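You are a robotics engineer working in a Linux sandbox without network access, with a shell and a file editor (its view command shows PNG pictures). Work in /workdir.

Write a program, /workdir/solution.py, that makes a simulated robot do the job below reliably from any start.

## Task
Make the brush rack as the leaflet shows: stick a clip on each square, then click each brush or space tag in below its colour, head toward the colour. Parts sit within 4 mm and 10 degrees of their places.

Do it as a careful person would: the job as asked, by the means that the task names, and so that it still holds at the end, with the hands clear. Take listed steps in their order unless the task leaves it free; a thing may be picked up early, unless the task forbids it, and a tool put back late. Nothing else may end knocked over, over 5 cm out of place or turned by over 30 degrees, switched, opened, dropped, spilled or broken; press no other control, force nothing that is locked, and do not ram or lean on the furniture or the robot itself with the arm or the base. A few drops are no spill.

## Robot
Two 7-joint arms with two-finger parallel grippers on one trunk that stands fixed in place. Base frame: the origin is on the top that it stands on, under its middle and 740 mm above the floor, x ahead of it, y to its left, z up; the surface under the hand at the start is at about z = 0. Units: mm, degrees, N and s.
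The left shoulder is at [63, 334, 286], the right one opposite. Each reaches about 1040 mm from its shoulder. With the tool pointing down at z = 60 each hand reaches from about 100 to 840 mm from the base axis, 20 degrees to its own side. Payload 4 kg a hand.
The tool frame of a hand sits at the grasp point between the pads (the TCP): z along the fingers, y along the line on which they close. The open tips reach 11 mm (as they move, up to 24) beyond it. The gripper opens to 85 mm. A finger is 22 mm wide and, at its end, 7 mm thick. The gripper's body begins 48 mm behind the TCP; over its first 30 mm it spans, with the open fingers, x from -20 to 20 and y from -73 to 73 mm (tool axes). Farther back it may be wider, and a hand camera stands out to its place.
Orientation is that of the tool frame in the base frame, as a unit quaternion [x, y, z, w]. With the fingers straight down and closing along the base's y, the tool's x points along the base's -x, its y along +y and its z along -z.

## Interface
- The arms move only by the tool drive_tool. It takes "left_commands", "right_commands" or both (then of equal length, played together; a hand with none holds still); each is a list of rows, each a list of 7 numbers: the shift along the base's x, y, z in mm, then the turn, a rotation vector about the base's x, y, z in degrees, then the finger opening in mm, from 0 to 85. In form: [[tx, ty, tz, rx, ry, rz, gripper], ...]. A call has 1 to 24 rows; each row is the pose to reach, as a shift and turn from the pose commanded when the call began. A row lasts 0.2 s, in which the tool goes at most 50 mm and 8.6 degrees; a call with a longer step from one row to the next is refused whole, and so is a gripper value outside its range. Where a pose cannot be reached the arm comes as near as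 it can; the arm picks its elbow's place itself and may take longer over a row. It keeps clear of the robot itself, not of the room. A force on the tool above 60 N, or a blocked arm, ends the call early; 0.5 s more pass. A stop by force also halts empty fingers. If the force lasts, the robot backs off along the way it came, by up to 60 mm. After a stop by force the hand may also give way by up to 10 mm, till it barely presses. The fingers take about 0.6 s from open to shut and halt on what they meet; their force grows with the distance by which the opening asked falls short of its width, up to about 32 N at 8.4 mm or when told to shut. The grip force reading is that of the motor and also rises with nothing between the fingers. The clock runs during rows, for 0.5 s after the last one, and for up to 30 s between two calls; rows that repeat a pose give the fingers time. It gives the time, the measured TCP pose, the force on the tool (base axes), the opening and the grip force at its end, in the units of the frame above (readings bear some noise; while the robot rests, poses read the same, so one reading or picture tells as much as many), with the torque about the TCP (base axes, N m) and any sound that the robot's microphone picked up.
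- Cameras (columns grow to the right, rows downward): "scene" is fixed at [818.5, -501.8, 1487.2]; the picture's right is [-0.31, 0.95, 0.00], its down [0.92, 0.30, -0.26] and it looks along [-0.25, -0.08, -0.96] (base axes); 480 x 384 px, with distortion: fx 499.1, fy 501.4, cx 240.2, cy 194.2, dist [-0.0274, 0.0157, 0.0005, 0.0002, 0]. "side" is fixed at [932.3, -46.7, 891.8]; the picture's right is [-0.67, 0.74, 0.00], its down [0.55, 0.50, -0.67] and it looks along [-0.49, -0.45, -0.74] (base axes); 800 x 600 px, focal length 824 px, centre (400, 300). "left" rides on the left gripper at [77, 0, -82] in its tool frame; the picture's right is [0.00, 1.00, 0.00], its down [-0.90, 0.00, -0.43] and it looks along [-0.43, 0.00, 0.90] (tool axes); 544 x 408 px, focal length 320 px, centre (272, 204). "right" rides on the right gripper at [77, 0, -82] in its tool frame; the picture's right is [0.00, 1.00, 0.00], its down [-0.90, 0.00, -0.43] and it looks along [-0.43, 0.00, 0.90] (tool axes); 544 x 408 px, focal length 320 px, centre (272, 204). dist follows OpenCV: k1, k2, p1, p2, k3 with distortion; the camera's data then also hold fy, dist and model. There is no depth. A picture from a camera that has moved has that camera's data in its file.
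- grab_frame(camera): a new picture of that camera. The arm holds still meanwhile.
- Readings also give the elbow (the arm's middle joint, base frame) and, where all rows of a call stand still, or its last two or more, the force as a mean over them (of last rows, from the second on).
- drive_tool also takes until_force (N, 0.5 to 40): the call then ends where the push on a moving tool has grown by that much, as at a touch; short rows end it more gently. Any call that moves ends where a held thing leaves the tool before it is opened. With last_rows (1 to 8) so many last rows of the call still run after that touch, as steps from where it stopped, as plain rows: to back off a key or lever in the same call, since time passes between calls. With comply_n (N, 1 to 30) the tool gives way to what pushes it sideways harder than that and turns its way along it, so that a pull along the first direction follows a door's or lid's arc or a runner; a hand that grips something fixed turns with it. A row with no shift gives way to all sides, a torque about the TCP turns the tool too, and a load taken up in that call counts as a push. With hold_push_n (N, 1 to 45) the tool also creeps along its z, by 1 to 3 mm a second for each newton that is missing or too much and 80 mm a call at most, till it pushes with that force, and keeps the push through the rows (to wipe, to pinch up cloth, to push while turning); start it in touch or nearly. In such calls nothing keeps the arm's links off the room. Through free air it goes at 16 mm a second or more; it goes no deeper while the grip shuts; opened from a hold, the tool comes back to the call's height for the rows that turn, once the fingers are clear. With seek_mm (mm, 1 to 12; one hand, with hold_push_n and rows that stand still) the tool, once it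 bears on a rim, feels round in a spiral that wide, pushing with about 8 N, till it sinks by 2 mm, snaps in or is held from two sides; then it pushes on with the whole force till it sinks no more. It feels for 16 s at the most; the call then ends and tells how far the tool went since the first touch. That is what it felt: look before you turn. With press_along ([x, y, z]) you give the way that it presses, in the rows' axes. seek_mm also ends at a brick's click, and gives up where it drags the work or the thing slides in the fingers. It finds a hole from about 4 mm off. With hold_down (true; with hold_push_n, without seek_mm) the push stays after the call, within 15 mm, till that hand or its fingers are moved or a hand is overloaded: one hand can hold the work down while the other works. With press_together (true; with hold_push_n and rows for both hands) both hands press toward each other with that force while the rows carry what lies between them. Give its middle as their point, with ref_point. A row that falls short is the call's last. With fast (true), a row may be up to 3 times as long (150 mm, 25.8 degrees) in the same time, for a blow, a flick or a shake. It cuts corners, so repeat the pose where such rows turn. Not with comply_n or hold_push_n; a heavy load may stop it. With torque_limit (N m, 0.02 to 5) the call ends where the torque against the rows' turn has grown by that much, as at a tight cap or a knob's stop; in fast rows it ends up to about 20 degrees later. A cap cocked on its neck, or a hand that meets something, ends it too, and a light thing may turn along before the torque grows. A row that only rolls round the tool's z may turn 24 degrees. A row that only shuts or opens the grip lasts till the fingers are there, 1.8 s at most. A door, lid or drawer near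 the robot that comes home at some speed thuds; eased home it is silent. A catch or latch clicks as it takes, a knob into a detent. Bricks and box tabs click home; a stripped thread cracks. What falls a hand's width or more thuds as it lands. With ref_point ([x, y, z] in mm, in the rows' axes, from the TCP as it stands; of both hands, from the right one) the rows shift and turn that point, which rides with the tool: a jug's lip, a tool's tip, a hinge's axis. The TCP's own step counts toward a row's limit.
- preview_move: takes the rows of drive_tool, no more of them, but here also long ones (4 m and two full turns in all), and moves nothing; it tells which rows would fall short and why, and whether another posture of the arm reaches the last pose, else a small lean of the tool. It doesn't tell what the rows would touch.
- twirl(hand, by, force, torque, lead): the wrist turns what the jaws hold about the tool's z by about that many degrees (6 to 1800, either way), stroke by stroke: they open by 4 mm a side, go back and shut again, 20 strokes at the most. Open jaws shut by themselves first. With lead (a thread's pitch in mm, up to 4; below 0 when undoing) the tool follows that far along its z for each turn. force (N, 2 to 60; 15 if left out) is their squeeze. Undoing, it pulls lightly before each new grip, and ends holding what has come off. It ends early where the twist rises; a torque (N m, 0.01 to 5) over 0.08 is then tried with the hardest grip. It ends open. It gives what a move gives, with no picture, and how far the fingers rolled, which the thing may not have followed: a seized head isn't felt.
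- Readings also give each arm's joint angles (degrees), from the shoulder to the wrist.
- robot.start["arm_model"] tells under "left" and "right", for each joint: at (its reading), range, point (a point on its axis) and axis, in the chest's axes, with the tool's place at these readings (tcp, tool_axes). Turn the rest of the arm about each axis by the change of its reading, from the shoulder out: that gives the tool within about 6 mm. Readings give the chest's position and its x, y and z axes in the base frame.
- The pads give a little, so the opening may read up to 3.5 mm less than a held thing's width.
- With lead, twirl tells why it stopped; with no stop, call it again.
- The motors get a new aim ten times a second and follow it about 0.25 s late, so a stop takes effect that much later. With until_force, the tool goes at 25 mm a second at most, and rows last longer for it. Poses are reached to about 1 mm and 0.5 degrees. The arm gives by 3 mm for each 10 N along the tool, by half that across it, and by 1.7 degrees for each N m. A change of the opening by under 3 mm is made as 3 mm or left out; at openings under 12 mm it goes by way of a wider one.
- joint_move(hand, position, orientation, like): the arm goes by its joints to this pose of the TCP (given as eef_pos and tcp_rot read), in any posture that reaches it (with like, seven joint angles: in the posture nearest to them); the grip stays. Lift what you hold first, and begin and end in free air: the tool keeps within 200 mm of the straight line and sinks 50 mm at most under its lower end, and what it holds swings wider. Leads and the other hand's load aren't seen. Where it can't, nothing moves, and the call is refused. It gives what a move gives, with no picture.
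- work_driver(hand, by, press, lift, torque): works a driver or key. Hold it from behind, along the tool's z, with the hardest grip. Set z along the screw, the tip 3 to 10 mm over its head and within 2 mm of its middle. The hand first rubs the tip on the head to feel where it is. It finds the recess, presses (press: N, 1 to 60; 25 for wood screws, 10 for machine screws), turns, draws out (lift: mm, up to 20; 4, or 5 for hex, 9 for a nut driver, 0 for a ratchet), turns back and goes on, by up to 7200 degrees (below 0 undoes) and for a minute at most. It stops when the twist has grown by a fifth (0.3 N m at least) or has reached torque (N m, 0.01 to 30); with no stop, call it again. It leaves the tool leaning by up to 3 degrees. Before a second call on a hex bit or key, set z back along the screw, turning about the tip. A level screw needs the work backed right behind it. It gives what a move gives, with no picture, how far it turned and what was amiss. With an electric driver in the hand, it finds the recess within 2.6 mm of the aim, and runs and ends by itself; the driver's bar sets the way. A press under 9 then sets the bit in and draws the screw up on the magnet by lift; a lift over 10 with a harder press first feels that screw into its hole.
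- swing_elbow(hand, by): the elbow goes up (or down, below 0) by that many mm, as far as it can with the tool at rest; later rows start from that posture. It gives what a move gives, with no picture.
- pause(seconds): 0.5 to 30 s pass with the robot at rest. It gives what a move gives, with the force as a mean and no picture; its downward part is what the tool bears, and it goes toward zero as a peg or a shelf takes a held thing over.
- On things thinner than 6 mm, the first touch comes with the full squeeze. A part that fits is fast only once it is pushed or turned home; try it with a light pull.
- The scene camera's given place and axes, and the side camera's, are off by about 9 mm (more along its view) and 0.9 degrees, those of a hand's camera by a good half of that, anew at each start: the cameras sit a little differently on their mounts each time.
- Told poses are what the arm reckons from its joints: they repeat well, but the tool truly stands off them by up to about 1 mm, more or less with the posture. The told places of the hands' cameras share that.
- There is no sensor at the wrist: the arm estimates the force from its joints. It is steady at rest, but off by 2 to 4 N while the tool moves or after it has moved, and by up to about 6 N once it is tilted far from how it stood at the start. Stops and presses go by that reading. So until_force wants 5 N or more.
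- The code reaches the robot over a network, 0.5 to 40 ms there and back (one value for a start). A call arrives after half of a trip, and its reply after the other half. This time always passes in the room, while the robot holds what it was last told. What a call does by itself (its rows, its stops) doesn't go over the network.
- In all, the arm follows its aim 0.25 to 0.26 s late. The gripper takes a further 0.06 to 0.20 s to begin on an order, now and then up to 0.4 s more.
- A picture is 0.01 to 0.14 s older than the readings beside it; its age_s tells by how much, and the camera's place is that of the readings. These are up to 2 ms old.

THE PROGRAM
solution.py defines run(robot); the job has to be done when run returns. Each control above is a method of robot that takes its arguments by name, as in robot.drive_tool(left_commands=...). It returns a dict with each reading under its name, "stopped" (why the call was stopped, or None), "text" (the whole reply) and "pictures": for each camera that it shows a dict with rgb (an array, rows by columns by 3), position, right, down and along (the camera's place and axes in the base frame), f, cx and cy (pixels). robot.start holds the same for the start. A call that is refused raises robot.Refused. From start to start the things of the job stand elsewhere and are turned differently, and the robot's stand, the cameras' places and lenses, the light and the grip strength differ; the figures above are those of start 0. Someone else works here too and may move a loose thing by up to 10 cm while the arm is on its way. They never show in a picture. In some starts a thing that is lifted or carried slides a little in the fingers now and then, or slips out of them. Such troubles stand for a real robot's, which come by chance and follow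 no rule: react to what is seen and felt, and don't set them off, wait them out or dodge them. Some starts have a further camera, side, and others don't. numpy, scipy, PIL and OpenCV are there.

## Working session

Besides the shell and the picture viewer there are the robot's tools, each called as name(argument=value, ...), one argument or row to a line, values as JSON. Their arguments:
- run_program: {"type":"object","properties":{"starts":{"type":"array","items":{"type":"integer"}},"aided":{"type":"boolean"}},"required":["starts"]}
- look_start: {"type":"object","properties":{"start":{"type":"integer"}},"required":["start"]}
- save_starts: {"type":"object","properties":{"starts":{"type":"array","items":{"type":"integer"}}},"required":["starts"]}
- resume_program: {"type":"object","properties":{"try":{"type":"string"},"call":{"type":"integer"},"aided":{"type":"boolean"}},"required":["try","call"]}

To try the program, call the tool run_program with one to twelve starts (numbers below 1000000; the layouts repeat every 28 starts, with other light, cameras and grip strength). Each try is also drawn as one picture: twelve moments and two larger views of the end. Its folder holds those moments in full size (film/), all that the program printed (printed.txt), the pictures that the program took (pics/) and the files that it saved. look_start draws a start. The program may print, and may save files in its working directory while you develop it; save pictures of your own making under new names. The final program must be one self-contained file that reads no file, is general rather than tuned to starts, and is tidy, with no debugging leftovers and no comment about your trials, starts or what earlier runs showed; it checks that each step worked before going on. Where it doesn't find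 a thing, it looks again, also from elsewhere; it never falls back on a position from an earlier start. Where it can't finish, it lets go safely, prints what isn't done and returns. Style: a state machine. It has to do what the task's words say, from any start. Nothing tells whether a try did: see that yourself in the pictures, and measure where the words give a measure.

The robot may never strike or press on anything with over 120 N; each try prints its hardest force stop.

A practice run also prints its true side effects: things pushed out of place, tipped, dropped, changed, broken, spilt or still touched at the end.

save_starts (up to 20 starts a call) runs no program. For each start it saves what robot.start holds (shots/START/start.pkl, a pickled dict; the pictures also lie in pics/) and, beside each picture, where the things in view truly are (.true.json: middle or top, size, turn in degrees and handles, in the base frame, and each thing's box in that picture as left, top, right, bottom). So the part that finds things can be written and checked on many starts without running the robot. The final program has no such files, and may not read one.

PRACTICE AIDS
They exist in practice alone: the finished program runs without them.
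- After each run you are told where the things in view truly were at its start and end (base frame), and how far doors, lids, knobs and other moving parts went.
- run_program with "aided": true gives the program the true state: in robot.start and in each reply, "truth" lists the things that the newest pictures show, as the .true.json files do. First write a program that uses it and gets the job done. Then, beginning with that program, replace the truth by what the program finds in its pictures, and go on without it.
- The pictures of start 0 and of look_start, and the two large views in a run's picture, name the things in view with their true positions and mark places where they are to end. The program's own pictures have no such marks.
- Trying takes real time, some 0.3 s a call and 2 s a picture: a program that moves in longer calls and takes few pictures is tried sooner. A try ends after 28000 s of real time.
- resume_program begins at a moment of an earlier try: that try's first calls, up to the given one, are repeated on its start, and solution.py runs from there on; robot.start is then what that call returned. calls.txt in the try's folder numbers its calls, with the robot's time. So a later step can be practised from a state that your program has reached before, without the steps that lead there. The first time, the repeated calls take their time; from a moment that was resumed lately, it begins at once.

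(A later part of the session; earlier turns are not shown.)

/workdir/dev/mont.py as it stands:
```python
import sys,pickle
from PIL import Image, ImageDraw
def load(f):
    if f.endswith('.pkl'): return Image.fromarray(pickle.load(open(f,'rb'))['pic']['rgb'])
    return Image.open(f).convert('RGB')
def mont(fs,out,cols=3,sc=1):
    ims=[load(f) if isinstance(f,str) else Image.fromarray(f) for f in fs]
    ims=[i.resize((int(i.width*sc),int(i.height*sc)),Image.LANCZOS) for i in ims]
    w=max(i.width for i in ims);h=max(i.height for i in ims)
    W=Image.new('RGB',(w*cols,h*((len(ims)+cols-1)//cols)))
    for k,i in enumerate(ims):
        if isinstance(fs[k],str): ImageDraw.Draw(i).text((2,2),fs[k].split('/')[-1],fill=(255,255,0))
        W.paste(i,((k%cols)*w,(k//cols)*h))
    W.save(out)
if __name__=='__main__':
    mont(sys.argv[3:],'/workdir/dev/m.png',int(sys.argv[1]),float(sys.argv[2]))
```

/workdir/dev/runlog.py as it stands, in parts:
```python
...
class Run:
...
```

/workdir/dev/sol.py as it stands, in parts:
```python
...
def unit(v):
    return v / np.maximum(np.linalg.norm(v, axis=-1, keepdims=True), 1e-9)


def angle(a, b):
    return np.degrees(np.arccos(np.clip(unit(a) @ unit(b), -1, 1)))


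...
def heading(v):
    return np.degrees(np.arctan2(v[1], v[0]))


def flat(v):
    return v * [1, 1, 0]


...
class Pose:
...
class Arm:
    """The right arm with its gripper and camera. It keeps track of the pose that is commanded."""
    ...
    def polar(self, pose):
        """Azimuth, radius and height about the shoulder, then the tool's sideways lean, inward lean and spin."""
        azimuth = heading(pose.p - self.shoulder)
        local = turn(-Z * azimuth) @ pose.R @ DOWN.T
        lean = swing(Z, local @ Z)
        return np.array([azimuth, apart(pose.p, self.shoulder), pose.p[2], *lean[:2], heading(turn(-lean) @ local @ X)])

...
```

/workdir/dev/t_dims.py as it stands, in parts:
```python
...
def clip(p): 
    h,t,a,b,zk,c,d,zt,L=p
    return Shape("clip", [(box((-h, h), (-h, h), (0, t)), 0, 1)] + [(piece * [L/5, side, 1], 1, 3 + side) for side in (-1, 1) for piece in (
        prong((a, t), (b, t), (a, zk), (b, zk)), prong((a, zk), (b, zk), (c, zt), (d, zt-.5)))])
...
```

```bash
cd /workdir; cat src/g_job.py; cat dev/build.sh dev/wrap.py
```

```text
# ---------------------------------------------------------------- the state machine

class State(Enum):
    MAKE_ROOM = auto()
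    FIND_FRAME = auto()
    CHOOSE = auto()
    SURVEY = auto()
    INSPECT = auto()
    GRASP = auto()
    SET_ASIDE = auto()
    PLACE = auto()
    FASTEN = auto()
    RECOVER = auto()
    REVIEW = auto()
    FINISH = auto()
    DONE = auto()


@dataclass(eq=False)
class Step:
    """One part to make fast: the clip of a slot (colour None), or the brush or tag of its colour."""
    slot: int
    colour: int
    tries: int = 0
    surveys: int = 0

    @property
    def key(self):
        return self.slot, self.colour

    def __str__(self):
        return f"the {'clip' if self.colour is None else 'brush or tag'} of square {self.slot + 1}"


FRAME_SEARCH = [(-50, 400), (-30, 430), (-60, 520), (-40, 560), (-10, 400)]  # azimuth, radius
CALIBRATION_VIEWS = [(0, 260, -25, 0), (-40, 230, -10, -45), (0, 250, 0, -120), (60, 200, 0, 135), (-60, 170, 10, 50)]
SURVEY_AIMS = [(-60, -380), (130, -370), (130, -120), (140, 130), (140, 390), (-80, 340)]  # in the frame's axes
MAX_TRIES, MAX_SURVEYS, MAX_REVIEWS, MAX_MISHAPS = 16, 3, 3, 120
PLACE_TOLERANCE, TURN_TOLERANCE = 2.8, 7.0
STICK_FORCE, CLICK_FORCE = 11.0, 48.0
CLICK_X = 15.0  # where the fingertips push a part home, just clear of the prongs
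CHANNEL_Z = 2.5  # the floor of a clip's channel


class RackBuilder:
    """Each state has a method of its name, which does that state's work and gives the next state."""

    def __init__(self, robot):
        self.robot, self.arm, self.bench = robot, Arm(robot), None
        self.steps = [Step(slot, None) for slot in range(SLOTS)] + [Step(slot, slot) for slot in range(SLOTS)]
        self.step = self.part = self.views = self.plan = None
        self.failed_grasps = []
        self.mishaps = self.reviews = 0

    def run(self):
        state = State.MAKE_ROOM
        while state is not State.DONE:
            try:
                state = getattr(self, state.name.lower())()
            except (Mishap, self.robot.Refused) as mishap:
                print(f"{state.name.lower()}, {self.step or 'setting up'}: {mishap}")
                self.mishaps += 1
                state = State.RECOVER if self.mishaps < MAX_MISHAPS else State.FINISH

    # ---- looking

    def look(self, point, distance, lean=0.0, spin=0.0, side=0.0):
        """A picture of this point, with the tool as nearly in the given attitude as reach and room allow."""
        azimuth = heading(point - self.arm.shoulder)
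        changes = product((0, -10, 10, -20, 20), np.arange(-60, 61, 2.5), (0, 30, 60, -40))
        for aside, inward, farther in sorted(changes, key=lambda c: 3 * abs(c[0]) + abs(c[1]) + abs(c[2]) / 2):
            rotation = self.arm.cartesian(azimuth, 0, 0, side + aside, lean + inward, spin).R
            tool = Pose(rotation, point - rotation @ CAMERA(Z * (distance + farther)))
            if self.arm.headroom(tool, WIDE_OPEN) < 1 and self.arm.reaches(tool) and (
                    not self.bench or self.bench.has_room_for(tool)):
                self.arm.travel(tool, WIDE_OPEN)
                return self.arm.view()
        raise Mishap("the place can't be looked at")

    def overlook(self, point):
        self.bench.note(self.look(flat(point) + Z * MAT_Z, 335, CAMERA_DOWN + 5))

    def view_rack(self, pose_of_tool, opening):
        """A picture from above pose_of_tool(); follows the frame if it has been moved."""
        bench = self.bench
        for _ in range(3):
            self.arm.travel(pose_of_tool(), opening)
            view = self.arm.view()
            frame = track_frame(view, bench.frame)
            if frame:
                bench.frame = frame
                return view
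            if self.arm.holding:
                break
            self.refind_frame()
        raise Mishap("the frame isn't where it was")

    def refind_frame(self):
        bench = self.bench
        for aside in (0, -130, 130):
            view = self.look(bench.frame((-50, aside, 0)), 370, CAMERA_DOWN, 30)
            frame = track_frame(view, bench.frame) or refind_frame(view, bench.frame, bench.colours)
            if frame:
                bench.frame = frame
                return
        raise Mishap("the frame can't be found")

    # ---- the places on the rack

    def target(self, step):
        """Where the step's part belongs; a brush or tag follows its clip sideways."""
        place = SQUARES[step.slot].copy()
        if step.colour is not None:
            place[1:] = self.bench.fitted[step.slot, None].pose.p[1], CHANNEL_Z
        return self.bench.frame @ level_pose(place)

    def finger_over(self, place):
        """The pose of shut fingers, broadside to the row, with their tips at this place in the frame's axes."""
        return self.bench.frame @ Pose(turn(Z * -90) @ DOWN, place + Z * tip_depth(0))

    def verify(self, step, shape):
        """The step's part in the frame's axes if it lies as it should; else None, with a lead to it."""
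        bench, square = self.bench, SQUARES[step.slot]
        view = self.view_rack(lambda: self.finger_over(square + (CLICK_X / 2, 5, 55)), 0)
        target = self.target(step)
        if shape is CLIP:
            part = fit_clip([view], target.p, 6, (BOARD_Z,), UPRIGHT)
            part = part if part.score > CONFIRMED[CLIP] else None
        else:
            part = bench.follow([view], Sighting(shape, target, 0, step.colour), (5, 5, 0.1, 1, 1, 5))
        for yaw in SYMMETRIES[shape] if part else ():
            pose = part.pose @ level_pose((0, 0, 0), yaw)
            if pose.near(target, PLACE_TOLERANCE, TURN_TOLERANCE):
                return replace(part, pose=bench.frame.inverse() @ pose)
        bench.add(Sighting(shape, part.pose if part else target, 1, step.colour))
        return None

    def press_on(self, part, place, force, enough=lambda: False):
        """Presses with shut fingers on a part at this place, both in the frame's axes."""
        under = part.cloud[abs(part.cloud[:, 0] - place[0]) < 8]
        tool = self.finger_over(flat(place) + Z * (under[:, 2].max() + 2.5))
        self.arm.travel(tool, 0)
        pressed = self.arm.lower(tool) < 2 and self.arm.press(force, enough)
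        self.arm.rise()
        if not pressed:
            raise Mishap("the fingers didn't meet the part where it was seen")

    # ---- states

    def make_room(self):
        """The left hand isn't needed and moves off; the right one draws away from the leaflet."""
        way = max(230 - self.robot.start["left_eef_pos"][1], 0)
        rows = [[0, y, 0, 0, 0, 0, WIDE_OPEN] for y in np.linspace(0, way, 2 + int(way / ROW_SHIFT))[1:].tolist()]
        self.robot.drive_tool(left_commands=rows)
        self.arm.drive(line(self.arm.pose, self.arm.pose.moved((60, 0, 40)), ROW_SHIFT))
        return State.FIND_FRAME

    def find_frame(self):
        """Finds the frame by its row of colours, and calibrates the hand camera on it."""
        arm = self.arm
        for azimuth, radius in FRAME_SEARCH * 2:
            arm.optics = Optics()
            view = self.look(arm.cartesian(azimuth, radius, MAT_Z, 0, 0, 0).p, 380, CAMERA_DOWN)
            spots = [place for place, _ in colour_spots(view)]
            if len(spots) < 3:
                continue
            middle = np.median(spots, 0)
            first, second = sorted(spots, key=lambda spot: apart(spot, middle))[:2]
            across = (heading(second - first) - heading(middle - arm.shoulder)) % 180 - 90
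            view = self.look(middle, 350, CAMERA_DOWN, across)
            found = discover_frame(view)
            if found:
                arm.optics.white = board_white(view, found[0])
                found = discover_frame(View(view.picture, arm.optics, WIDE_OPEN))
            if not found:
                continue
            frame, colours = found
            views = [self.look(frame((-50, aside, 0)), *attitude) for aside, *attitude in CALIBRATION_VIEWS]
            frame = calibrate(arm.optics, views, frame, colours)
            if frame:
                self.bench = Bench(frame, colours, arm.shoulder)
                return State.CHOOSE
        return State.FINISH

    def choose(self):
        """The next step in the leaflet's order: clips, then brushes, then tags."""
        def turn_in_leaflet(step):
            lead = bench.best_lead(step.colour)
            return step.colour is not None, lead is not None and lead.shape is TAG

        bench = self.bench
        due = [step for step in self.steps if step.key not in bench.fitted and step.tries < MAX_TRIES
               and (step.surveys < MAX_SURVEYS or bench.best_lead(step.colour))
               and (step.colour is None or (step.slot, None) in bench.fitted)]
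        self.part = self.plan = None
        if not due:
            return State.REVIEW
        self.step = min(due, key=turn_in_leaflet)
        return State.INSPECT if bench.best_lead(self.step.colour) else State.SURVEY

    def survey(self):
        """Looks all round the frame, from other places each time."""
        spread = (1, 0.8, 1.25)[self.step.surveys]
        self.step.surveys += 1
        for x, y in SURVEY_AIMS:
            self.overlook(self.bench.home((x * spread, y * spread, 0)))
        return State.CHOOSE

    def inspect(self):
        """Looks closely at the best lead, from two sides."""
        bench, lead = self.bench, self.bench.best_lead(self.step.colour)
        self.step.tries += 1
        bench.leads = [other for other in bench.leads if other is not lead]
        self.views = [self.look(lead.middle, 180 if lead.shape is CLIP else 205, side=side) for side in (-20, 20)]
        self.part = bench.examine(self.views, lead)
        if not self.part:
            bench.doubts.append(lead)
            if lead.score > CLEAR[lead.shape]:
                self.overlook(lead.middle)
            return State.CHOOSE
        bench.leads = [other for other in bench.leads if other.colour != lead.colour
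                       or (other.shape is CLIP and apart(other.middle, self.part.middle) > 16)]
        if apart(self.part.middle, lead.middle) > 30:
            bench.add(self.part)
            return State.CHOOSE
        return State.GRASP

    def grasp(self):
        """Takes the part, after a last look from just above it."""
        arm, bench, part = self.arm, self.bench, self.part
        plan = self.plan = plan_grasp(arm, bench, part, self.views, self.target(self.step), self.failed_grasps)
        if not plan:
            bench.doubts.append(part)
            raise Mishap("the fingers can't get at the part")
        self.failed_grasps.append(plan.tool)
        arm.travel(plan.hover, plan.opening)
        latest = bench.follow([arm.view()], part, (3, 3, 0, 0, 0, 3))
        if not latest or not latest.pose.near(part.pose, 3, 5):
            raise Mishap("the part isn't where it was")
        short = arm.lower(plan.tool)
        if short > 3:
            raise Mishap("the fingers met something on their way down")
        if arm.reply["stopped"]:
            arm.drive([arm.pose.moved(Z * 2)])
        arm.grip(0)
        if abs(arm.width - plan.hold.width) > (2.5 if plan.direct else 5):
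            raise Mishap("the fingers didn't close on the part as they should")
        self.failed_grasps.pop()
        plan.held = squared_up(arm.measured.inverse() @ part.pose, plan.hold)
        arm.load = plan.held(part.shape.points)
        arm.rise()
        return State.PLACE if plan.direct else State.SET_ASIDE

    def set_aside(self):
        """Lays a part that isn't held well enough on a free spot, to be taken afresh."""
        arm, plan = self.arm, self.plan
        tool = plan_berth(arm, self.bench, plan) or plan.tool
        arm.travel(tool, 0)
        arm.lower(tool)
        self.bench.add(replace(self.part, pose=arm.pose @ plan.held, score=1))
        arm.grip(arm.width + 10)
        arm.rise()
        return State.CHOOSE

    def place(self):
        """Sets a clip on its square, or lays a brush or tag into its clip."""
        def tool():
            pose = placing(arm, plan, self.target(self.step))
            if not pose:
                raise Mishap("the square is out of reach")
            return pose

        arm, plan = self.arm, self.plan
        view = self.view_rack(tool, 0)
        if plan.shape is not CLIP:
            seen = refine(plan.shape, view.tool @ plan.held, [view], colour_edge(self.bench.colours[self.step.colour]),
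                          (14, 8, 4, 3, 2), (3, 3, 1, 3, 3, 3))
            if not seen.near(view.tool @ plan.held, 12, 9):
                raise Mishap("the part has turned in the fingers")
        arm.snapped = False
        if arm.lower(tool().moved(-Z * 0.5)) > 6:
            raise Mishap("the part met something over its place")
        arm.grip(arm.width + 10)
        arm.rise()
        return State.FASTEN

    def fasten(self):
        """Clicks a brush or tag home, presses the clip's pad on, and checks the result."""
        arm, bench, step, shape = self.arm, self.bench, self.step, self.part.shape
        part = self.verify(step, shape)
        if not part:
            raise Mishap("the part doesn't lie in its place")
        clip = part if shape is CLIP else bench.fitted[step.slot, None]
        if shape is not CLIP and not arm.snapped:
            self.press_on(part, clip.pose.p + X * CLICK_X, CLICK_FORCE, lambda: arm.snapped)
            if not arm.snapped:
                raise Mishap("the part didn't click in")
        self.press_on(clip, clip.pose.p, STICK_FORCE)
        part = self.verify(step, shape)
        if not part:
            raise Mishap("the part moved under the press")
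        bench.fitted[step.key] = part
        return State.CHOOSE

    def recover(self):
        """Frees the hand and looks where the frame and the part have got to."""
        arm, where = self.arm, self.arm.pose.p
        if arm.holding:
            return State.SET_ASIDE
        if arm.opening == 0 and arm.width > 3:
            arm.grip(arm.width + 10)
        arm.load = None
        arm.rise()
        if not self.bench:
            return State.FIND_FRAME
        self.overlook(where)
        return State.CHOOSE

    def review(self):
        """Looks over the finished slots once more."""
        self.reviews += 1
        fitted = self.bench.fitted
        faulty = [step for step in self.steps if step.colour is not None and step.key in fitted
                  and not self.verify(step, fitted[step.key].shape)]
        for step in faulty:
            del fitted[step.key]
        return State.CHOOSE if faulty and self.reviews < MAX_REVIEWS else State.FINISH

    def finish(self):
        """Puts down whatever is held, lifts the hand clear and tells what isn't done."""
        arm = self.arm
        try:
            if arm.holding:
                arm.lower(arm.pose.moved(-Z * arm.pose(arm.load)[:, 2].min()))
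                arm.grip(arm.width + 10)
            arm.load = None
            arm.travel(arm.cartesian(-35, 450, 250, 0, 0, 0), WIDE_OPEN)
        except (Mishap, self.robot.Refused) as mishap:
            print(f"finish: {mishap}")
        missing = [str(step) for step in self.steps if not self.bench or step.key not in self.bench.fitted]
        print("Not done: " + ", ".join(missing) if missing else "The rack is complete.")
        return State.DONE


def run(robot):
    RackBuilder(robot).run()
cd /workdir; cat src/[a-z]_*.py > dev/sol.py
if [ "$1" = final ]; then cp dev/sol.py solution.py; else cat dev/sol.py dev/wrap.py $1 > solution.py; fi


# ================= development wrapper =================
import pickle as _pk, time as _time, traceback as _tb
np.set_printoptions(precision=1, suppress=True, linewidth=220)
class Spy:
    def __init__(s, r):
        s.r=r; s.start=r.start; s.Refused=r.Refused; s.n=0; s.last=r.start; s.job=None; s.T=[dict(t) for t in r.start.get('truth',[])]; s.calls=[]; s.spent={}; s.inhand=None; s.where={}
    def watch(s,r):
        if not r.get('truth') or 'right_eef_pos' not in r: return
        T=[t for t in r['truth'] if 'centre' in t]
        tool=Pose(Rotation.from_quat(r['right_tcp_rot']).as_matrix(),np.array(r['right_eef_pos']))
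        t=min(T,key=lambda t:np.linalg.norm(np.array(t['centre'])-tool(Z*20))+(0 if s.job and s.job.plan and s.job.plan.shape.name in t['name'] else 1000))
        if s.job and s.job.arm.load is not None and s.job.step.colour!=7:
            now=(tool.inverse()(t['centre']),t['tilt'],angle(tool.R@Z,-Z))
            if s.inhand is None: s.inhand=s.pre
            if s.inhand is not None and (np.linalg.norm(now[0]-s.inhand[0])>2 or (abs(now[1]-s.inhand[1])>2 and abs(now[2]-s.inhand[2])<1.5)):
                print('     #%d SLID'%s.n,now[0]-s.inhand[0],'tilt',s.inhand[1],'->',now[1],'w',r['right_gripper_width']); s.inhand=now
        else: s.inhand=None; s.pre=(tool.inverse()(t['centre']),t['tilt'],angle(tool.R@Z,-Z))
    def __getattr__(s,name):
        def f(**k):
            s.n+=1; t0=_time.time(); r=getattr(s.r,name)(**k); s.last=r; s.spent[name]=s.spent.get(name,0)+round(_time.time()-t0,2); s.watch(r)
            if name=='grab_frame': r['pictures'][k['camera']]['n']=s.n
            ex=[x[:170] for x in r['text'].split('\n') if not x.startswith(('left_','right_','chest','time','right joints','left joints','hardest','stops so'))]
            if ex and name!='grab_frame': print('     #%d'%s.n,ex,'F',r.get('right_contact_force'),'w',r.get('right_gripper_width'),r.get('right_eef_pos'))
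            if name=='drive_tool' and 'right_commands' in k and s.job:
                s.calls.append((s.n,s.job.arm.pose.p+k['right_commands'][-1][:3],len(k['right_commands']),r['right_eef_pos'],r['right_contact_force'],r['right_gripper_width'],r['stopped'],r['right_joint angles'],r.get('truth'),r['right_tcp_rot'],s.job.arm.load is not None))
            return r
        return f
def _desc(p):
    return '%s at %s head %.0f tilt %.0f z %.1f s %.2f'%(p.shape.name,p.middle[:2],heading(p.pose.R@X),p.pose.tilt,p.pose.p[2],p.score) if p else 'None'
def _true(spy,p):
    T=[t for t in spy.last.get('truth') or [] if 'centre' in t and 'frame' not in t['name']]
    if not T: return ''
    t=min(T,key=lambda t:np.linalg.norm(np.array(t['centre'])-p)); return '| true %s %s yaw %s tilt %s'%(t['name'].split()[-1],t['centre'],t['yaw'],t['tilt'])
def _relstate(T):
    f=[t for t in T if 'frame' in t['name']][0]
    th=np.radians(f['yaw']-90); M=np.array([[np.cos(th),np.sin(th)],[-np.sin(th),np.cos(th)]]); out=[]
    for t in T:
        if t is f or 'centre' not in t: continue
        d=M@(np.array(t['centre'][:2])-f['centre'][:2])
        out.append((t['name'].split()[-1],round((d[1]+157.5)/45),round(float(d[0]),1),round(float((d[1]+180)%45-22.5),1),t['centre'][2],(t['yaw']-f['yaw']+90)%360-90,t['tilt']))
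    return f,sorted(out)
def _judge(rel):
    bad=[]; want={'clip':(-22,24),'brush':(-4.3,29),'tag':(-9,23)}
    for n,slot,x,y,z,yaw,tilt in rel:
        if n not in want: continue
        if n=='clip': yaw=(yaw+90)%180-90
        if np.hypot(x-want[n][0],y)>3.2 or abs(yaw)>6 or tilt>6 or abs(z-want[n][1])>0.6 or not 0<=slot<8: bad.append((n,slot,x,y,z,yaw,tilt))
    return 'n=%d bad=%s'%(len(rel),bad)
def _audit(job,spy):
    arm,F=job.arm,job.bench.frame
    def state():
        job.look(F((0,0,0)),330,-20,30); spy.grab_frame(camera='scene'); arm.drive([arm.pose]); return _relstate(spy.last['truth'])
    f,before=state(); print('BEFORE',before); print('AUDIT before',_judge(before))
    if not TILT: return
    tool=F@Pose(turn(Z*-90)@DOWN,np.array([-111,0,41.8-17])); arm.travel(tool,30); arm.lower(tool); arm.grip(0)
    piv=F((119,0,-9))-arm.pose.p; ey=F.R@Y; p0=arm.pose
    for sgn in (1,-1):
        piv=F((119,0,-9))-np.array(spy.last['right_eef_pos'])
        arm.reply=spy.drive_tool(right_commands=[[0,0,0,*map(float,sgn*ey*58*i/24),0] for i in range(1,25)],ref_point=piv.tolist()); arm.reply=spy.pause(seconds=1)
    arm.pose=arm.measured; arm.grip(30); arm.rise()
    f,after=state(); print('AUDIT after',_judge(after))
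TILT=True
def run(robot):
    spy=Spy(robot); job=spy.job=RackBuilder(spy); t00=_time.time(); rec=[]
    def wrap(name):
        m=getattr(job,name)
        def f():
            if name!='choose': print('#%d t%.0f %s %s'%(spy.n,spy.last.get('time_s') or job.arm.reply['time_s'],name.upper(),job.step.key if job.step else ''))
            lead=job.bench.best_lead(job.step.colour) if name=='inspect' else None
            try: return m()
            finally:
                if name=='inspect':
                    print('     lead',_desc(lead),'->',_desc(job.part),_true(spy,(job.part or lead).middle))
                if name=='grasp' and job.plan:
                    g=job.plan; print('     hold',[h is g.hold for h in HOLDS[g.shape]].index(True),'direct' if g.direct else 'rough',job.arm.polar(g.tool),'askew',np.degrees(np.arcsin((job.part.pose.R@g.hold.axis@g.tool.R)[[0,2]])),'w',job.arm.width,'pred',(job.arm.pose@g.held)(g.shape.middle),'%.0f'%(job.arm.pose@g.held).tilt,_true(spy,(job.arm.pose@g.held)(g.shape.middle)))
                if name=='survey': print('     leads',' '.join('%s%s:%.2f'%(l.shape.name[0],'' if l.colour is None else l.colour,l.score) for l in sorted(job.bench.leads,key=lambda l:-l.score)))
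        setattr(job,name,f)
    for st in State:
        if st is not State.DONE: wrap(st.name.lower())
    v0=job.verify
    def verify(step,shape):
        p=v0(step,shape)
        print('     #%d verify'%spy.n,'%s head %.1f tilt %.1f s %.2f'%(p.pose.p-SQUARES[step.slot],heading(p.pose.R@X),p.pose.tilt,p.score) if p else 'FAILED '+_desc(job.bench.best_lead(step.colour)))
        return p
    job.verify=verify
    try:
        job.run()
        print('SUMMARY calls %d sim %.0f s real %.0f s mishaps %d fitted %d'%(spy.n,job.arm.reply['time_s'],_time.time()-t00,job.mishaps,len(job.bench.fitted) if job.bench else -1))
        print('SPENT',{k:round(v) for k,v in spy.spent.items()})
        if 'truth' in robot.start: _audit(job,spy)
    except Exception: print('CRASH',_tb.format_exc())
    o,b=job.arm.optics,job.bench
    _pk.dump(dict(seat=(o.seat.R,o.seat.p),white=o.white,colours=b and b.colours,frame=b and (b.frame.R,b.frame.p),home=b and (b.home.R,b.home.p),calls=spy.calls),open('log.pkl','wb'))
    print(' '*3000)
```

```bash
cd /workdir; cat dev/t1.py; echo ------; cat dev/runlog.py; echo -----; cat dev/prelude.py; echo -----; cat dev/digest.sh; echo ----; cat dev/t_plan.py; ls dev runs | head -150
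```

```text
from runlog import *
LEAFLET=np.array([-125.,210,270])
def sheet_points(across,up):
    return np.array([(LEAFLET[0]*u/297,a,LEAFLET[2]*u/297) for a,u in product(across,up)])
def find_leaflet(views,frame):
    edge=np.vstack([sheet_points(np.linspace(-200,200,15),(0,)),sheet_points((-210,210),np.linspace(10,130,6))])
    inward=np.vstack([sheet_points(np.linspace(-200,200,15),(6,)),sheet_points((-204,204),np.linspace(10,130,6))])-edge
    places=flat(frame(box(np.arange(-290,-125,4),np.arange(-200,201,5),(0,))))
    tries=[]
    for yaw in range(-25,26):
        R=frame.R@turn(Z*yaw); sc=0
        for v in views:
            a,b=(v.project(((edge+s*inward)@R.T)[:,None]+places) for s in (1,-1))
            sc=sc+(np.clip(sample(v.saturation,b)-2*sample(v.saturation,a),0,0.15)*sample(v.clear,a)*sample(v.clear,b)).sum(0)
        tries.append((sc.max(),Pose(R,places[sc.argmax()])))
    return max(tries,key=lambda t:t[0])
import time
ims=[]
for n,st in ((28,0),(29,5),(29,13),(29,21),(29,24)):
    R=Run(n,st); V=[R.view(k) for k in list(R.pics)[:7]]; t=time.time()
    s,p=find_leaflet(V,R.home); print(st,s,p.p,heading(p.R@X),time.time()-t)
    for v in V[:6]:
        im=v.picture['rgb'][:,:,::-1].copy()
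        for q in v.project(p(np.vstack([sheet_points(np.linspace(-210,210,40),(0,297)),sheet_points((-210,210),np.linspace(0,297,30))]))): cv2.circle(im,tuple(np.clip(q,-99,999).astype(int).tolist()),2,(0,0,255),-1)
        ims.append(im)
sheet(ims,6,0.55)
------
import glob, json, pickle, re, sys, os
import numpy as np, cv2
sys.path.insert(0,'/workdir/dev')
from sol import *
from mont import mont
np.set_printoptions(precision=2, suppress=True, linewidth=200)
class Run:
    def __init__(s,n,st=''):
        s.dir=glob.glob('/workdir/runs/%03d_start%s'%(n,st if st!='' else '*'))[0]
        s.log=pickle.load(open(s.dir+'/log.pkl','rb'))
        s.optics=Optics(); s.optics.seat=Pose(*s.log['seat']); s.optics.white=s.log['white']
        s.colours=s.log['colours']
        if s.log['frame']: s.frame=Pose(*s.log['frame']); s.home=Pose(*s.log['home'])
        grabs=[int(l.split()[0]) for l in open(s.dir+'/calls.txt') if 'grab_frame' in l]
        pics=sorted((p for p in glob.glob(s.dir+'/pics/*.png') if not os.path.basename(p).startswith('000')),key=lambda p:int(os.path.basename(p).split('_')[0]))
        s.pics=dict(zip(grabs,pics)); s.calls={c[0]:c for c in s.log['calls']}
    def before(s,call):
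        return s.calls[max(k for k in s.calls if k<=call)]
    def view(s,call):
        p=s.pics[call]; d=json.load(open(p[:-4]+'.json')); d['rgb']=cv2.imread(p)[:,:,::-1].copy(); d['n']=call
        return View(d,s.optics,s.before(call)[5])
    def truth(s,call):
        return s.calls[min(k for k in s.calls if k>=call)][8]
    def show(s,a,b,cols=4,scale=0.7):
        ims=[]
        for k,p in s.pics.items():
            if a<=k<=b:
                im=cv2.imread(p); cv2.putText(im,'#%d'%k,(4,20),0,0.7,(0,255,255),2); ims.append(im)
        sheet(ims,cols,scale)
def sheet(ims,cols=4,scale=1.0,out='/workdir/dev/m.png'):
    h=max(i.shape[0] for i in ims); w=max(i.shape[1] for i in ims)
    rows=(len(ims)+cols-1)//cols; M=np.zeros((rows*h,min(cols,len(ims))*w,3),np.uint8)
    for k,i in enumerate(ims): M[k//cols*h:k//cols*h+i.shape[0],k%cols*w:k%cols*w+i.shape[1]]=i
    cv2.imwrite(out,cv2.resize(M,None,fx=scale,fy=scale,interpolation=cv2.INTER_AREA if scale<1 else cv2.INTER_CUBIC))
def draw(view,parts,zoom=2,around=None,half=80):
    im=cv2.resize(view.picture['rgb'][:,:,::-1].copy(),None,fx=zoom,fy=zoom,interpolation=cv2.INTER_CUBIC)
    for (shape,pose),col in zip(parts,[(0,0,255),(0,255,255),(255,0,255),(0,255,0)]*10):
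        pts,_=Drawing(shape,pose,view).edges()
        for u,v in (view.project(pose(pts))+0.5)*zoom-0.5 if len(pts) else []: cv2.circle(im,(int(round(u)),int(round(v))),1,col,-1)
    if around is not None:
        u,v=np.clip(view.project(around),half,np.array(view.shape[::-1])-half).astype(int)*zoom
        im=im[v-half*zoom:v+half*zoom,u-half*zoom:u+half*zoom].copy()
    cv2.putText(im,'#%s'%view.picture.get('n',''),(4,16),0,0.5,(0,255,255),1)
    return im
if __name__=='__main__':
    a=sys.argv; Run(int(a[1]),a[2]).show(int(a[3]),int(a[4]),*([int(a[5]),float(a[6])] if len(a)>5 else []))
-----
"""python prelude.py RUN START experiment.py -> solution.py with setup(robot) for resume_program"""
import sys,pickle,subprocess
from runlog import *
R=Run(int(sys.argv[1]),sys.argv[2]); s=pickle.load(open('/workdir/shots/%d/start.pkl'%(int(sys.argv[2])%28),'rb'))
L=lambda a:np.asarray(a).tolist()
txt='''
def setup(robot):
    global spy
    spy=Spy(robot); spy.start=dict(%r,**robot.start); spy.start.update(robot.pause(seconds=0.5))
    job=spy.job=RackBuilder(spy); arm=job.arm
    arm.optics.seat=Pose(np.array(%r),np.array(%r)); arm.optics.white=np.float32(%r)
    job.bench=Bench(Pose(np.array(%r),np.array(%r)),np.float32(%r),arm.shoulder)
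    if %r: arm.leaflet=Pose(*map(np.array,%r))
    return job,arm,job.bench
'''%({k:s[k] for k in ('arm_model','chest axes','chest position')},L(R.optics.seat.R),L(R.optics.seat.p),L(R.optics.white),L(R.frame.R),L(R.frame.p),L(R.colours),bool(R.log.get('leaflet')),[L(a) for a in R.log.get('leaflet') or []])
open('/tmp/exp.py','w').write(txt+open(sys.argv[3]).read()); subprocess.run('sh /workdir/dev/build.sh /tmp/exp.py',shell=True)
-----
for d in "$@"; do echo "=== $d"; grep -vE '^#[0-9]+ t|verify \[|^     lead |^     hold|heard: snap.\] F|^BEFORE|^     leads|^ *$' $d/printed.txt | cut -c1-${W:-210}; done
----
from data import *
from sol import *
import time,pickle
from truth import things
np.set_printoptions(precision=0,suppress=True,linewidth=200)
class R: start=pickle.load(open('/workdir/shots/0/start.pkl','rb'))
arm=Arm(R); print(arm.shoulder,arm.upper_arm,arm.forearm,arm.hand,[len(s.cloud) for s in (CLIP,BRUSH,TAG)])
D=calibrated()
for s,d in D.items():
    b=Bench(d['frame'],d['op'].colours,arm.shoulder); t0=time.time()
    for v in d['V']:
        if v.tag=='survey': b.note(v)
    print('START',s,len(b.leads),'%.1fs'%(time.time()-t0),' '.join('%s%.2f'%(l.shape.name[0],l.score) for l in sorted(b.leads,key=lambda l:-l.score)))
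    for t in d['T']:
        V=[v for v in d['V'] if v.tag.startswith('near') and v.t is t]
        if not V: continue
        lead=min([l for l in b.leads if l.score>.25],key=lambda l:apart(l.middle,np.array(t['centre'])))
        keep=b.leads; b.leads=[l for l in keep if l is not lead and (l.colour is None or l.colour!=lead.colour)]
        p=b.examine(V,lead) if len(V)>1 or t['foot_top_z'][0]<6 else lead
        t0=time.time()
        g=plan_grasp(arm,b,p,V,b.frame@level_pose(SQUARES[lead.colour or 0]),[]); t1=time.time()
        if not g: print('   NONE',t['name'],t['centre'],t['tilt'])
        elif not g.direct:
            arm.pose=g.tool; be=plan_berth(arm,b,g)
            ax=p.pose.R@g.hold.axis@g.tool.R
            print('  ',p.shape.name,'tilt %.0f'%p.pose.tilt,'hold',[h is g.hold for h in HOLDS[p.shape]].index(True),arm.polar(g.tool),'twist %.0f rollmis %.0f'%tuple(np.degrees(np.arcsin(ax[[0,2]]))),'bite %.1f'%(24.3-g.held(g.hold.point)[2]),'open %.0f'%g.opening,'berth',be and b.home.inverse()(be.p),be and arm.polar(be)[3:],'%.1f %.1fs'%(t1-t0,time.time()-t1))
        b.leads=keep
dev:
base.py
build.sh
cal.pkl
clips0.pkl
clips1.pkl
clipsF.pkl
clipset.py
collect.py
data.py
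digest.sh
e_bond.py
e_roll.py
geo.py
m.png
m1.png
meas.py
mont.py
pr.sh
prelude.py
runlog.py
scenes0.png
scenes1.png
showlog.py
sol.py
t1.py
t2.py
t3.py
t4.py
t_cal.py
t_clip.py
t_col.py
t_dims.py
t_plan.py
t_spots.py
t_survey.py
t_x.py
truth.py
wrap.py

runs:
002_start1
004_start0
005_start0
006_start0
007_start0
008_start0
009_start0
010_start0
011_start0
012_start0
013_start0
014_start0
015_start0
016_start0
017_start0
018_start0
019_start0
020_start0
021_start0
022_start0
023_start0
024_start0
025_start0
025_start5
026_start1
026_start11
026_start13
026_start16
026_start20
026_start21
026_start22
026_start24
026_start3
026_start7
027_start0
028_start0
029_start13
029_start21
029_start24
029_start5
030_start24
031_start0
031_start21
```

View /workdir/start0/pics/000_side.png

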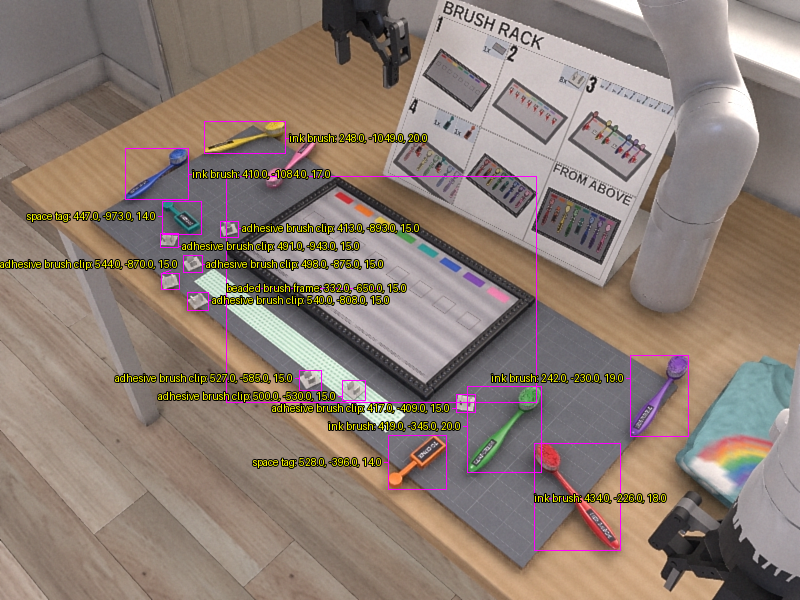

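```bash
cd /workdir/dev; sh build.sh; cat > t2.py <<'E'
from runlog import *
class Rb: start=pickle.load(open('/workdir/shots/0/start.pkl','rb'))
m=Rb.start['arm_model']['right']
for k in m: print(k,np.array(m[k]))
arm=Arm(Rb); print(arm.shoulder,arm.upper_arm,arm.forearm,arm.hand)
def posture(arm,pose):
    wrist = pose(-Z * arm.hand) - arm.shoulder
    far=np.linalg.norm(wrist); out=unit(flat(wrist))
    opened = np.arccos(np.clip((arm.upper_arm ** 2 + far ** 2 - arm.forearm ** 2) / (2 * arm.upper_arm * far),-1,1))
    raised = np.arcsin(wrist[2] / far) + opened
    elbow = arm.upper_arm * (out * np.cos(raised) + Z * np.sin(raised))
    fore=unit(wrist-elbow); z=pose.R@Z
    hinge=unit(np.cross(fore,z)); side=np.cross(Z,out)
    j5=np.degrees(np.arctan2(np.cross(side,hinge)@fore,side@hinge))
    j7=np.degrees(np.arctan2(hinge@pose.R@X,-hinge@pose.R@Y))
    return heading(out),90-np.degrees(raised),angle(elbow,fore),j5,angle(fore,z),j7
for n,st in ((29,5),(29,21)):
    R=Run(n,st)
    for c in list(R.calls.values())[::14]:
        pose=Pose(Rotation.from_quat(c[9]).as_matrix(),np.array(c[3]))
        if abs(c[7][2])<12: print(c[0],np.round(c[7]),np.round(posture(arm,pose)),np.round(arm.polar(pose)))
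E
python t2.py; cat data.py truth.py; ls ../shots
```

```text
at [-56.95  25.8   23.22  85.32 -10.45  71.02 -98.49]
range [[-175.  175.]
 [-126.  126.]
 [-175.  175.]
 [   2.  145.]
 [-175.  175.]
 [-117.  117.]
 [-175.  175.]]
point [[  60.  -330.  -128.3]
 [  55.5 -332.9    0. ]
 [ 100.1 -413.2  189.4]
 [ 156.2 -488.6  377.8]
 [ 191.4 -682.3  308.9]
 [ 206.4 -781.3  274.4]
 [ 206.5 -781.3  107. ]]
axis [[ 0.    0.    1.  ]
 [ 0.84  0.55  0.  ]
 [-0.24  0.36 -0.9 ]
 [ 0.96  0.2  -0.17]
 [-0.14  0.94  0.33]
 [ 0.99  0.15 -0.  ]
 [ 0.    0.    1.  ]]
slides [False False False False False False False]
tcp [ 206.5 -781.3  -35.1]
tool_axes [[-1. -0.  0.]
 [-0.  1. -0.]
 [-0. -0. -1.]]
[  59.93 -330.11  285.6 ] 420.85130554070906 314.45968505952106 309.5000161550891
66 [-54.  70.   0.  26. -10.  80.  70.] [-54.  70.  27.  10.  80.  70.] [-50. 729.  88.   9.  -4.  65.]
102 [  9.  35.   0. 103.  -0.  42.  26.] [  9.  35. 103.  -0.  42.  25.] [  9. 452.  85.  -0.  -0.  25.]
137 [-71.  51.  10.  70. -26.  54.  76.] [-76.  51.  70.  17.  52.  70.] [-69. 639.  87.  12.  -9.  55.]
283 [-16.  19.   7. 136. -30.  41.  58.] [-21.  19. 135.  27.  40.  55.] [  1. 237. 111.  20.   3.   9.]
28 [ -4. -21.  -5. 137.  -4.  50.   6.] [  5. -21. 137.   0.  50.   1.] [  5. 203. 238.   0. -13.   0.]
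48 [-59.  47.   6.  85.  -6.  49. -22.] [-62.  47.  85.   0.  49. -27.] [-62. 540.  56.   0.   0. -27.]
66 [-15.  35.  -4. 102.   4.  43. -28.] [-12.  35. 102.  -0.  43. -25.] [-12. 455.  89.   0.  -0. -25.]
82 [-55.  43.   8.  94.  -8.  43. -22.] [-60.  43.  94.   0.  43. -29.] [-60. 502.  54.   0.  -0. -29.]
102 [-54.  36.   6. 101.  -5.  43. -27.] [-57.  36. 101.   0.  43. -32.] [-57. 462.  84.   0.  -0. -32.]
120 [-54.  64.  -8.  50.   8.  67.  30.] [-51.  64.  50.  -0.  66.  34.] [-51. 663.  36.  -0.   0.  34.]
136 [-49.  36.   8. 110.  -8.  34. -28.] [-54.  36. 110.  -0.  34. -35.] [-54. 425.  54.  -0.  -0. -35.]
173 [-54.  34.  -5. 117.   6.  30. -44.] [-50.  33. 117.  -0.  30. -39.] [-50. 390.  54.  -0.  -0. -39.]
192 [-48.  32.  -4. 123.   5.  25. -48.] [-46.  32. 123.  -0.  25. -44.] [-46. 355.  46.  -0.   0. -44.]
208 [-16.  40. -11.  97.  32.  54. -40.] [ -8.  39.  98. -25.  52. -33.] [-21. 462.  90. -20.   1.  -4.]
227 [-42.  29.  -3. 128.   4.  23. -53.] [-40.  29. 128.  -1.  23. -50.] [-40. 323.  54.  -0.   0. -49.]
281 [-40.  28.  -8. 134.  11.  19. -67.] [-34.  27. 134.   0.  19. -55.] [-34. 297.  54.   0.  -0. -56.]
318 [-63.  48.  -3.  83.   3.  49. -30.] [-61.  48.  83.   0.  49. -28.] [-61. 547.  52.   0.   0. -28.]
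332 [-64.  47.  -2.  85.   2.  48. -29.] [-62.  47.  85.  -0.  48. -27.] [-62. 540.  54.  -0.  -0. -27.]
351 [-57.  35.  -0. 100.   0.  44. -34.] [-56.  35. 101.  -0.  44. -33.] [-56. 461.  96.  -0.   0. -33.]
366 [-58.  40.  -1. 102.   1.  38. -33.] [-57.  39. 102.  -0.  38. -32.] [-57. 462.  54.  -0.   0. -32.]
400 [-59.  36.  -7. 110.   7.  34. -41.] [-54.  36. 110.  -0.  34. -35.] [-54. 424.  56.  -0.  -0. -35.]
453 [-47.  31.  -1. 123.   1.  27. -44.] [-46.  31. 123.   0.  27. -43.] [-46. 355.  58.   0.  -0. -43.]
487 [-45.  25.  -8. 125.   7.  30. -58.] [-38.  25. 125.  -1.  30. -51.] [-39. 335.  85.  -0.  -0. -51.]
538 [-33.  29.  -1. 131.   1.  20. -58.] [-32.  29. 131.   0.  20. -57.] [-32. 310.  50.   0.   0. -57.]
572 [-60.  44.  -2.  92.   1.  44. -32.] [-59.  44.  93.   0.  44. -31.] [-59. 509.  53.   0.  -0. -31.]
586 [-61.  43.  -1.  94.   1.  43. -30.] [-60.  43.  94.   0.  43. -29.] [-60. 501.  54.   0.  -0. -30.]
605 [-55.  71.   6.  28.  19.  67. -17.] [-56.  71.  28. -25.  67. -18.] [-65. 799. 107. -21. -19.  -3.]
641 [-56.  35.  -9. 114.  10.  31. -50.] [-49.  35. 115.   0.  31. -40.] [-49. 400.  53.   0.  -0. -40.]
655 [-58.  34.  -9. 116.  10.  30. -48.] [-51.  34. 116.   0.  30. -38.] [-50. 390.  54.   0.  -0. -39.]
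680 [-70.  28.  -8. 120.   7.  32. -32.] [-64.  27. 121.   0.  32. -26.] [-64. 359.  83.   0.   0. -26.]
import pickle,glob,re,sys
sys.path.insert(0,'/workdir/dev'); sys.path.insert(0,'/workdir')
def logs():
    out={}
    for f in sorted(glob.glob('/workdir/runs/02[56]_*/log.pkl')):
        out[int(re.search(r'start(\d+)',f).group(1))]=pickle.load(open(f,'rb'))
    return dict(sorted(out.items()))
def calibrated():
    import sol
    C=pickle.load(open('/workdir/dev/cal.pkl','rb')); out={}
    for s,d in logs().items():
        c=C[s]; op=sol.Optics(); op.seat=sol.Pose(c[0],c[1]); op.white=c[2]; op.colours=c[5]
        V=[]
        for e in d['log']:
            v=sol.View(e['pic'],op,85); v.tag=e['tag']
            if v.tag.startswith('near'):
                g=v.ground(v.middle,14); v.t=min([t for t in d['T'] if t['name']==v.tag[5:]],key=lambda t:sol.apart(g,sol.np.array(t['centre'])))
            V.append(v)
        out[s]=dict(op=op,frame=sol.Pose(c[3],c[4]),V=V,T=d['T'])
    return out
def overlay(v,items,half=None,sc=3,centre=None):
    import sol,cv2,numpy as np
    im=cv2.resize(v.picture['rgb'],None,fx=sc,fy=sc,interpolation=cv2.INTER_CUBIC)
    for shape,pose in items:
        P,N=sol.Drawing(shape,pose,v).edges()
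        if len(P):
            for q in (v.project(pose(P))+.5)*sc: cv2.circle(im,(int(q[0]),int(q[1])),1,(255,0,255) if shape.name=='clip' else (255,255,255),-1)
    if half:
        c=(v.project(items[0][1](items[0][0].middle) if centre is None else centre)*sc).astype(int); h=int(half*sc); im=cv2.getRectSubPix(im,(2*h,2*h),(float(c[0]),float(c[1])))
    return im
import json,glob,pickle,numpy as np
def things(s):
    out=[]
    for f in glob.glob(f'/workdir/shots/{s}/pics/*.true.json'):
        for t in json.load(open(f))['things']:
            if not any(o['name']==t['name'] and o.get('centre')==t.get('centre') for o in out): out.append(t)
    return out
if __name__=='__main__':
    from collections import Counter
    for s in range(28):
        T=things(s); d=pickle.load(open(f'/workdir/shots/{s}/start.pkl','rb'))
        print(s,dict(Counter(t['name'] for t in T)),list(d['pictures']),d['left_eef_pos'],d['right_eef_pos'],d['chest position'])
        for t in T:
            if 'frame' in t['name']: print('    ',t['centre'],t['yaw'],t['size'])
0
1
10
11
12
13
14
15
16
17
18
19
2
20
21
22
23
24
25
26
27
3
4
5
6
7
8
9
```

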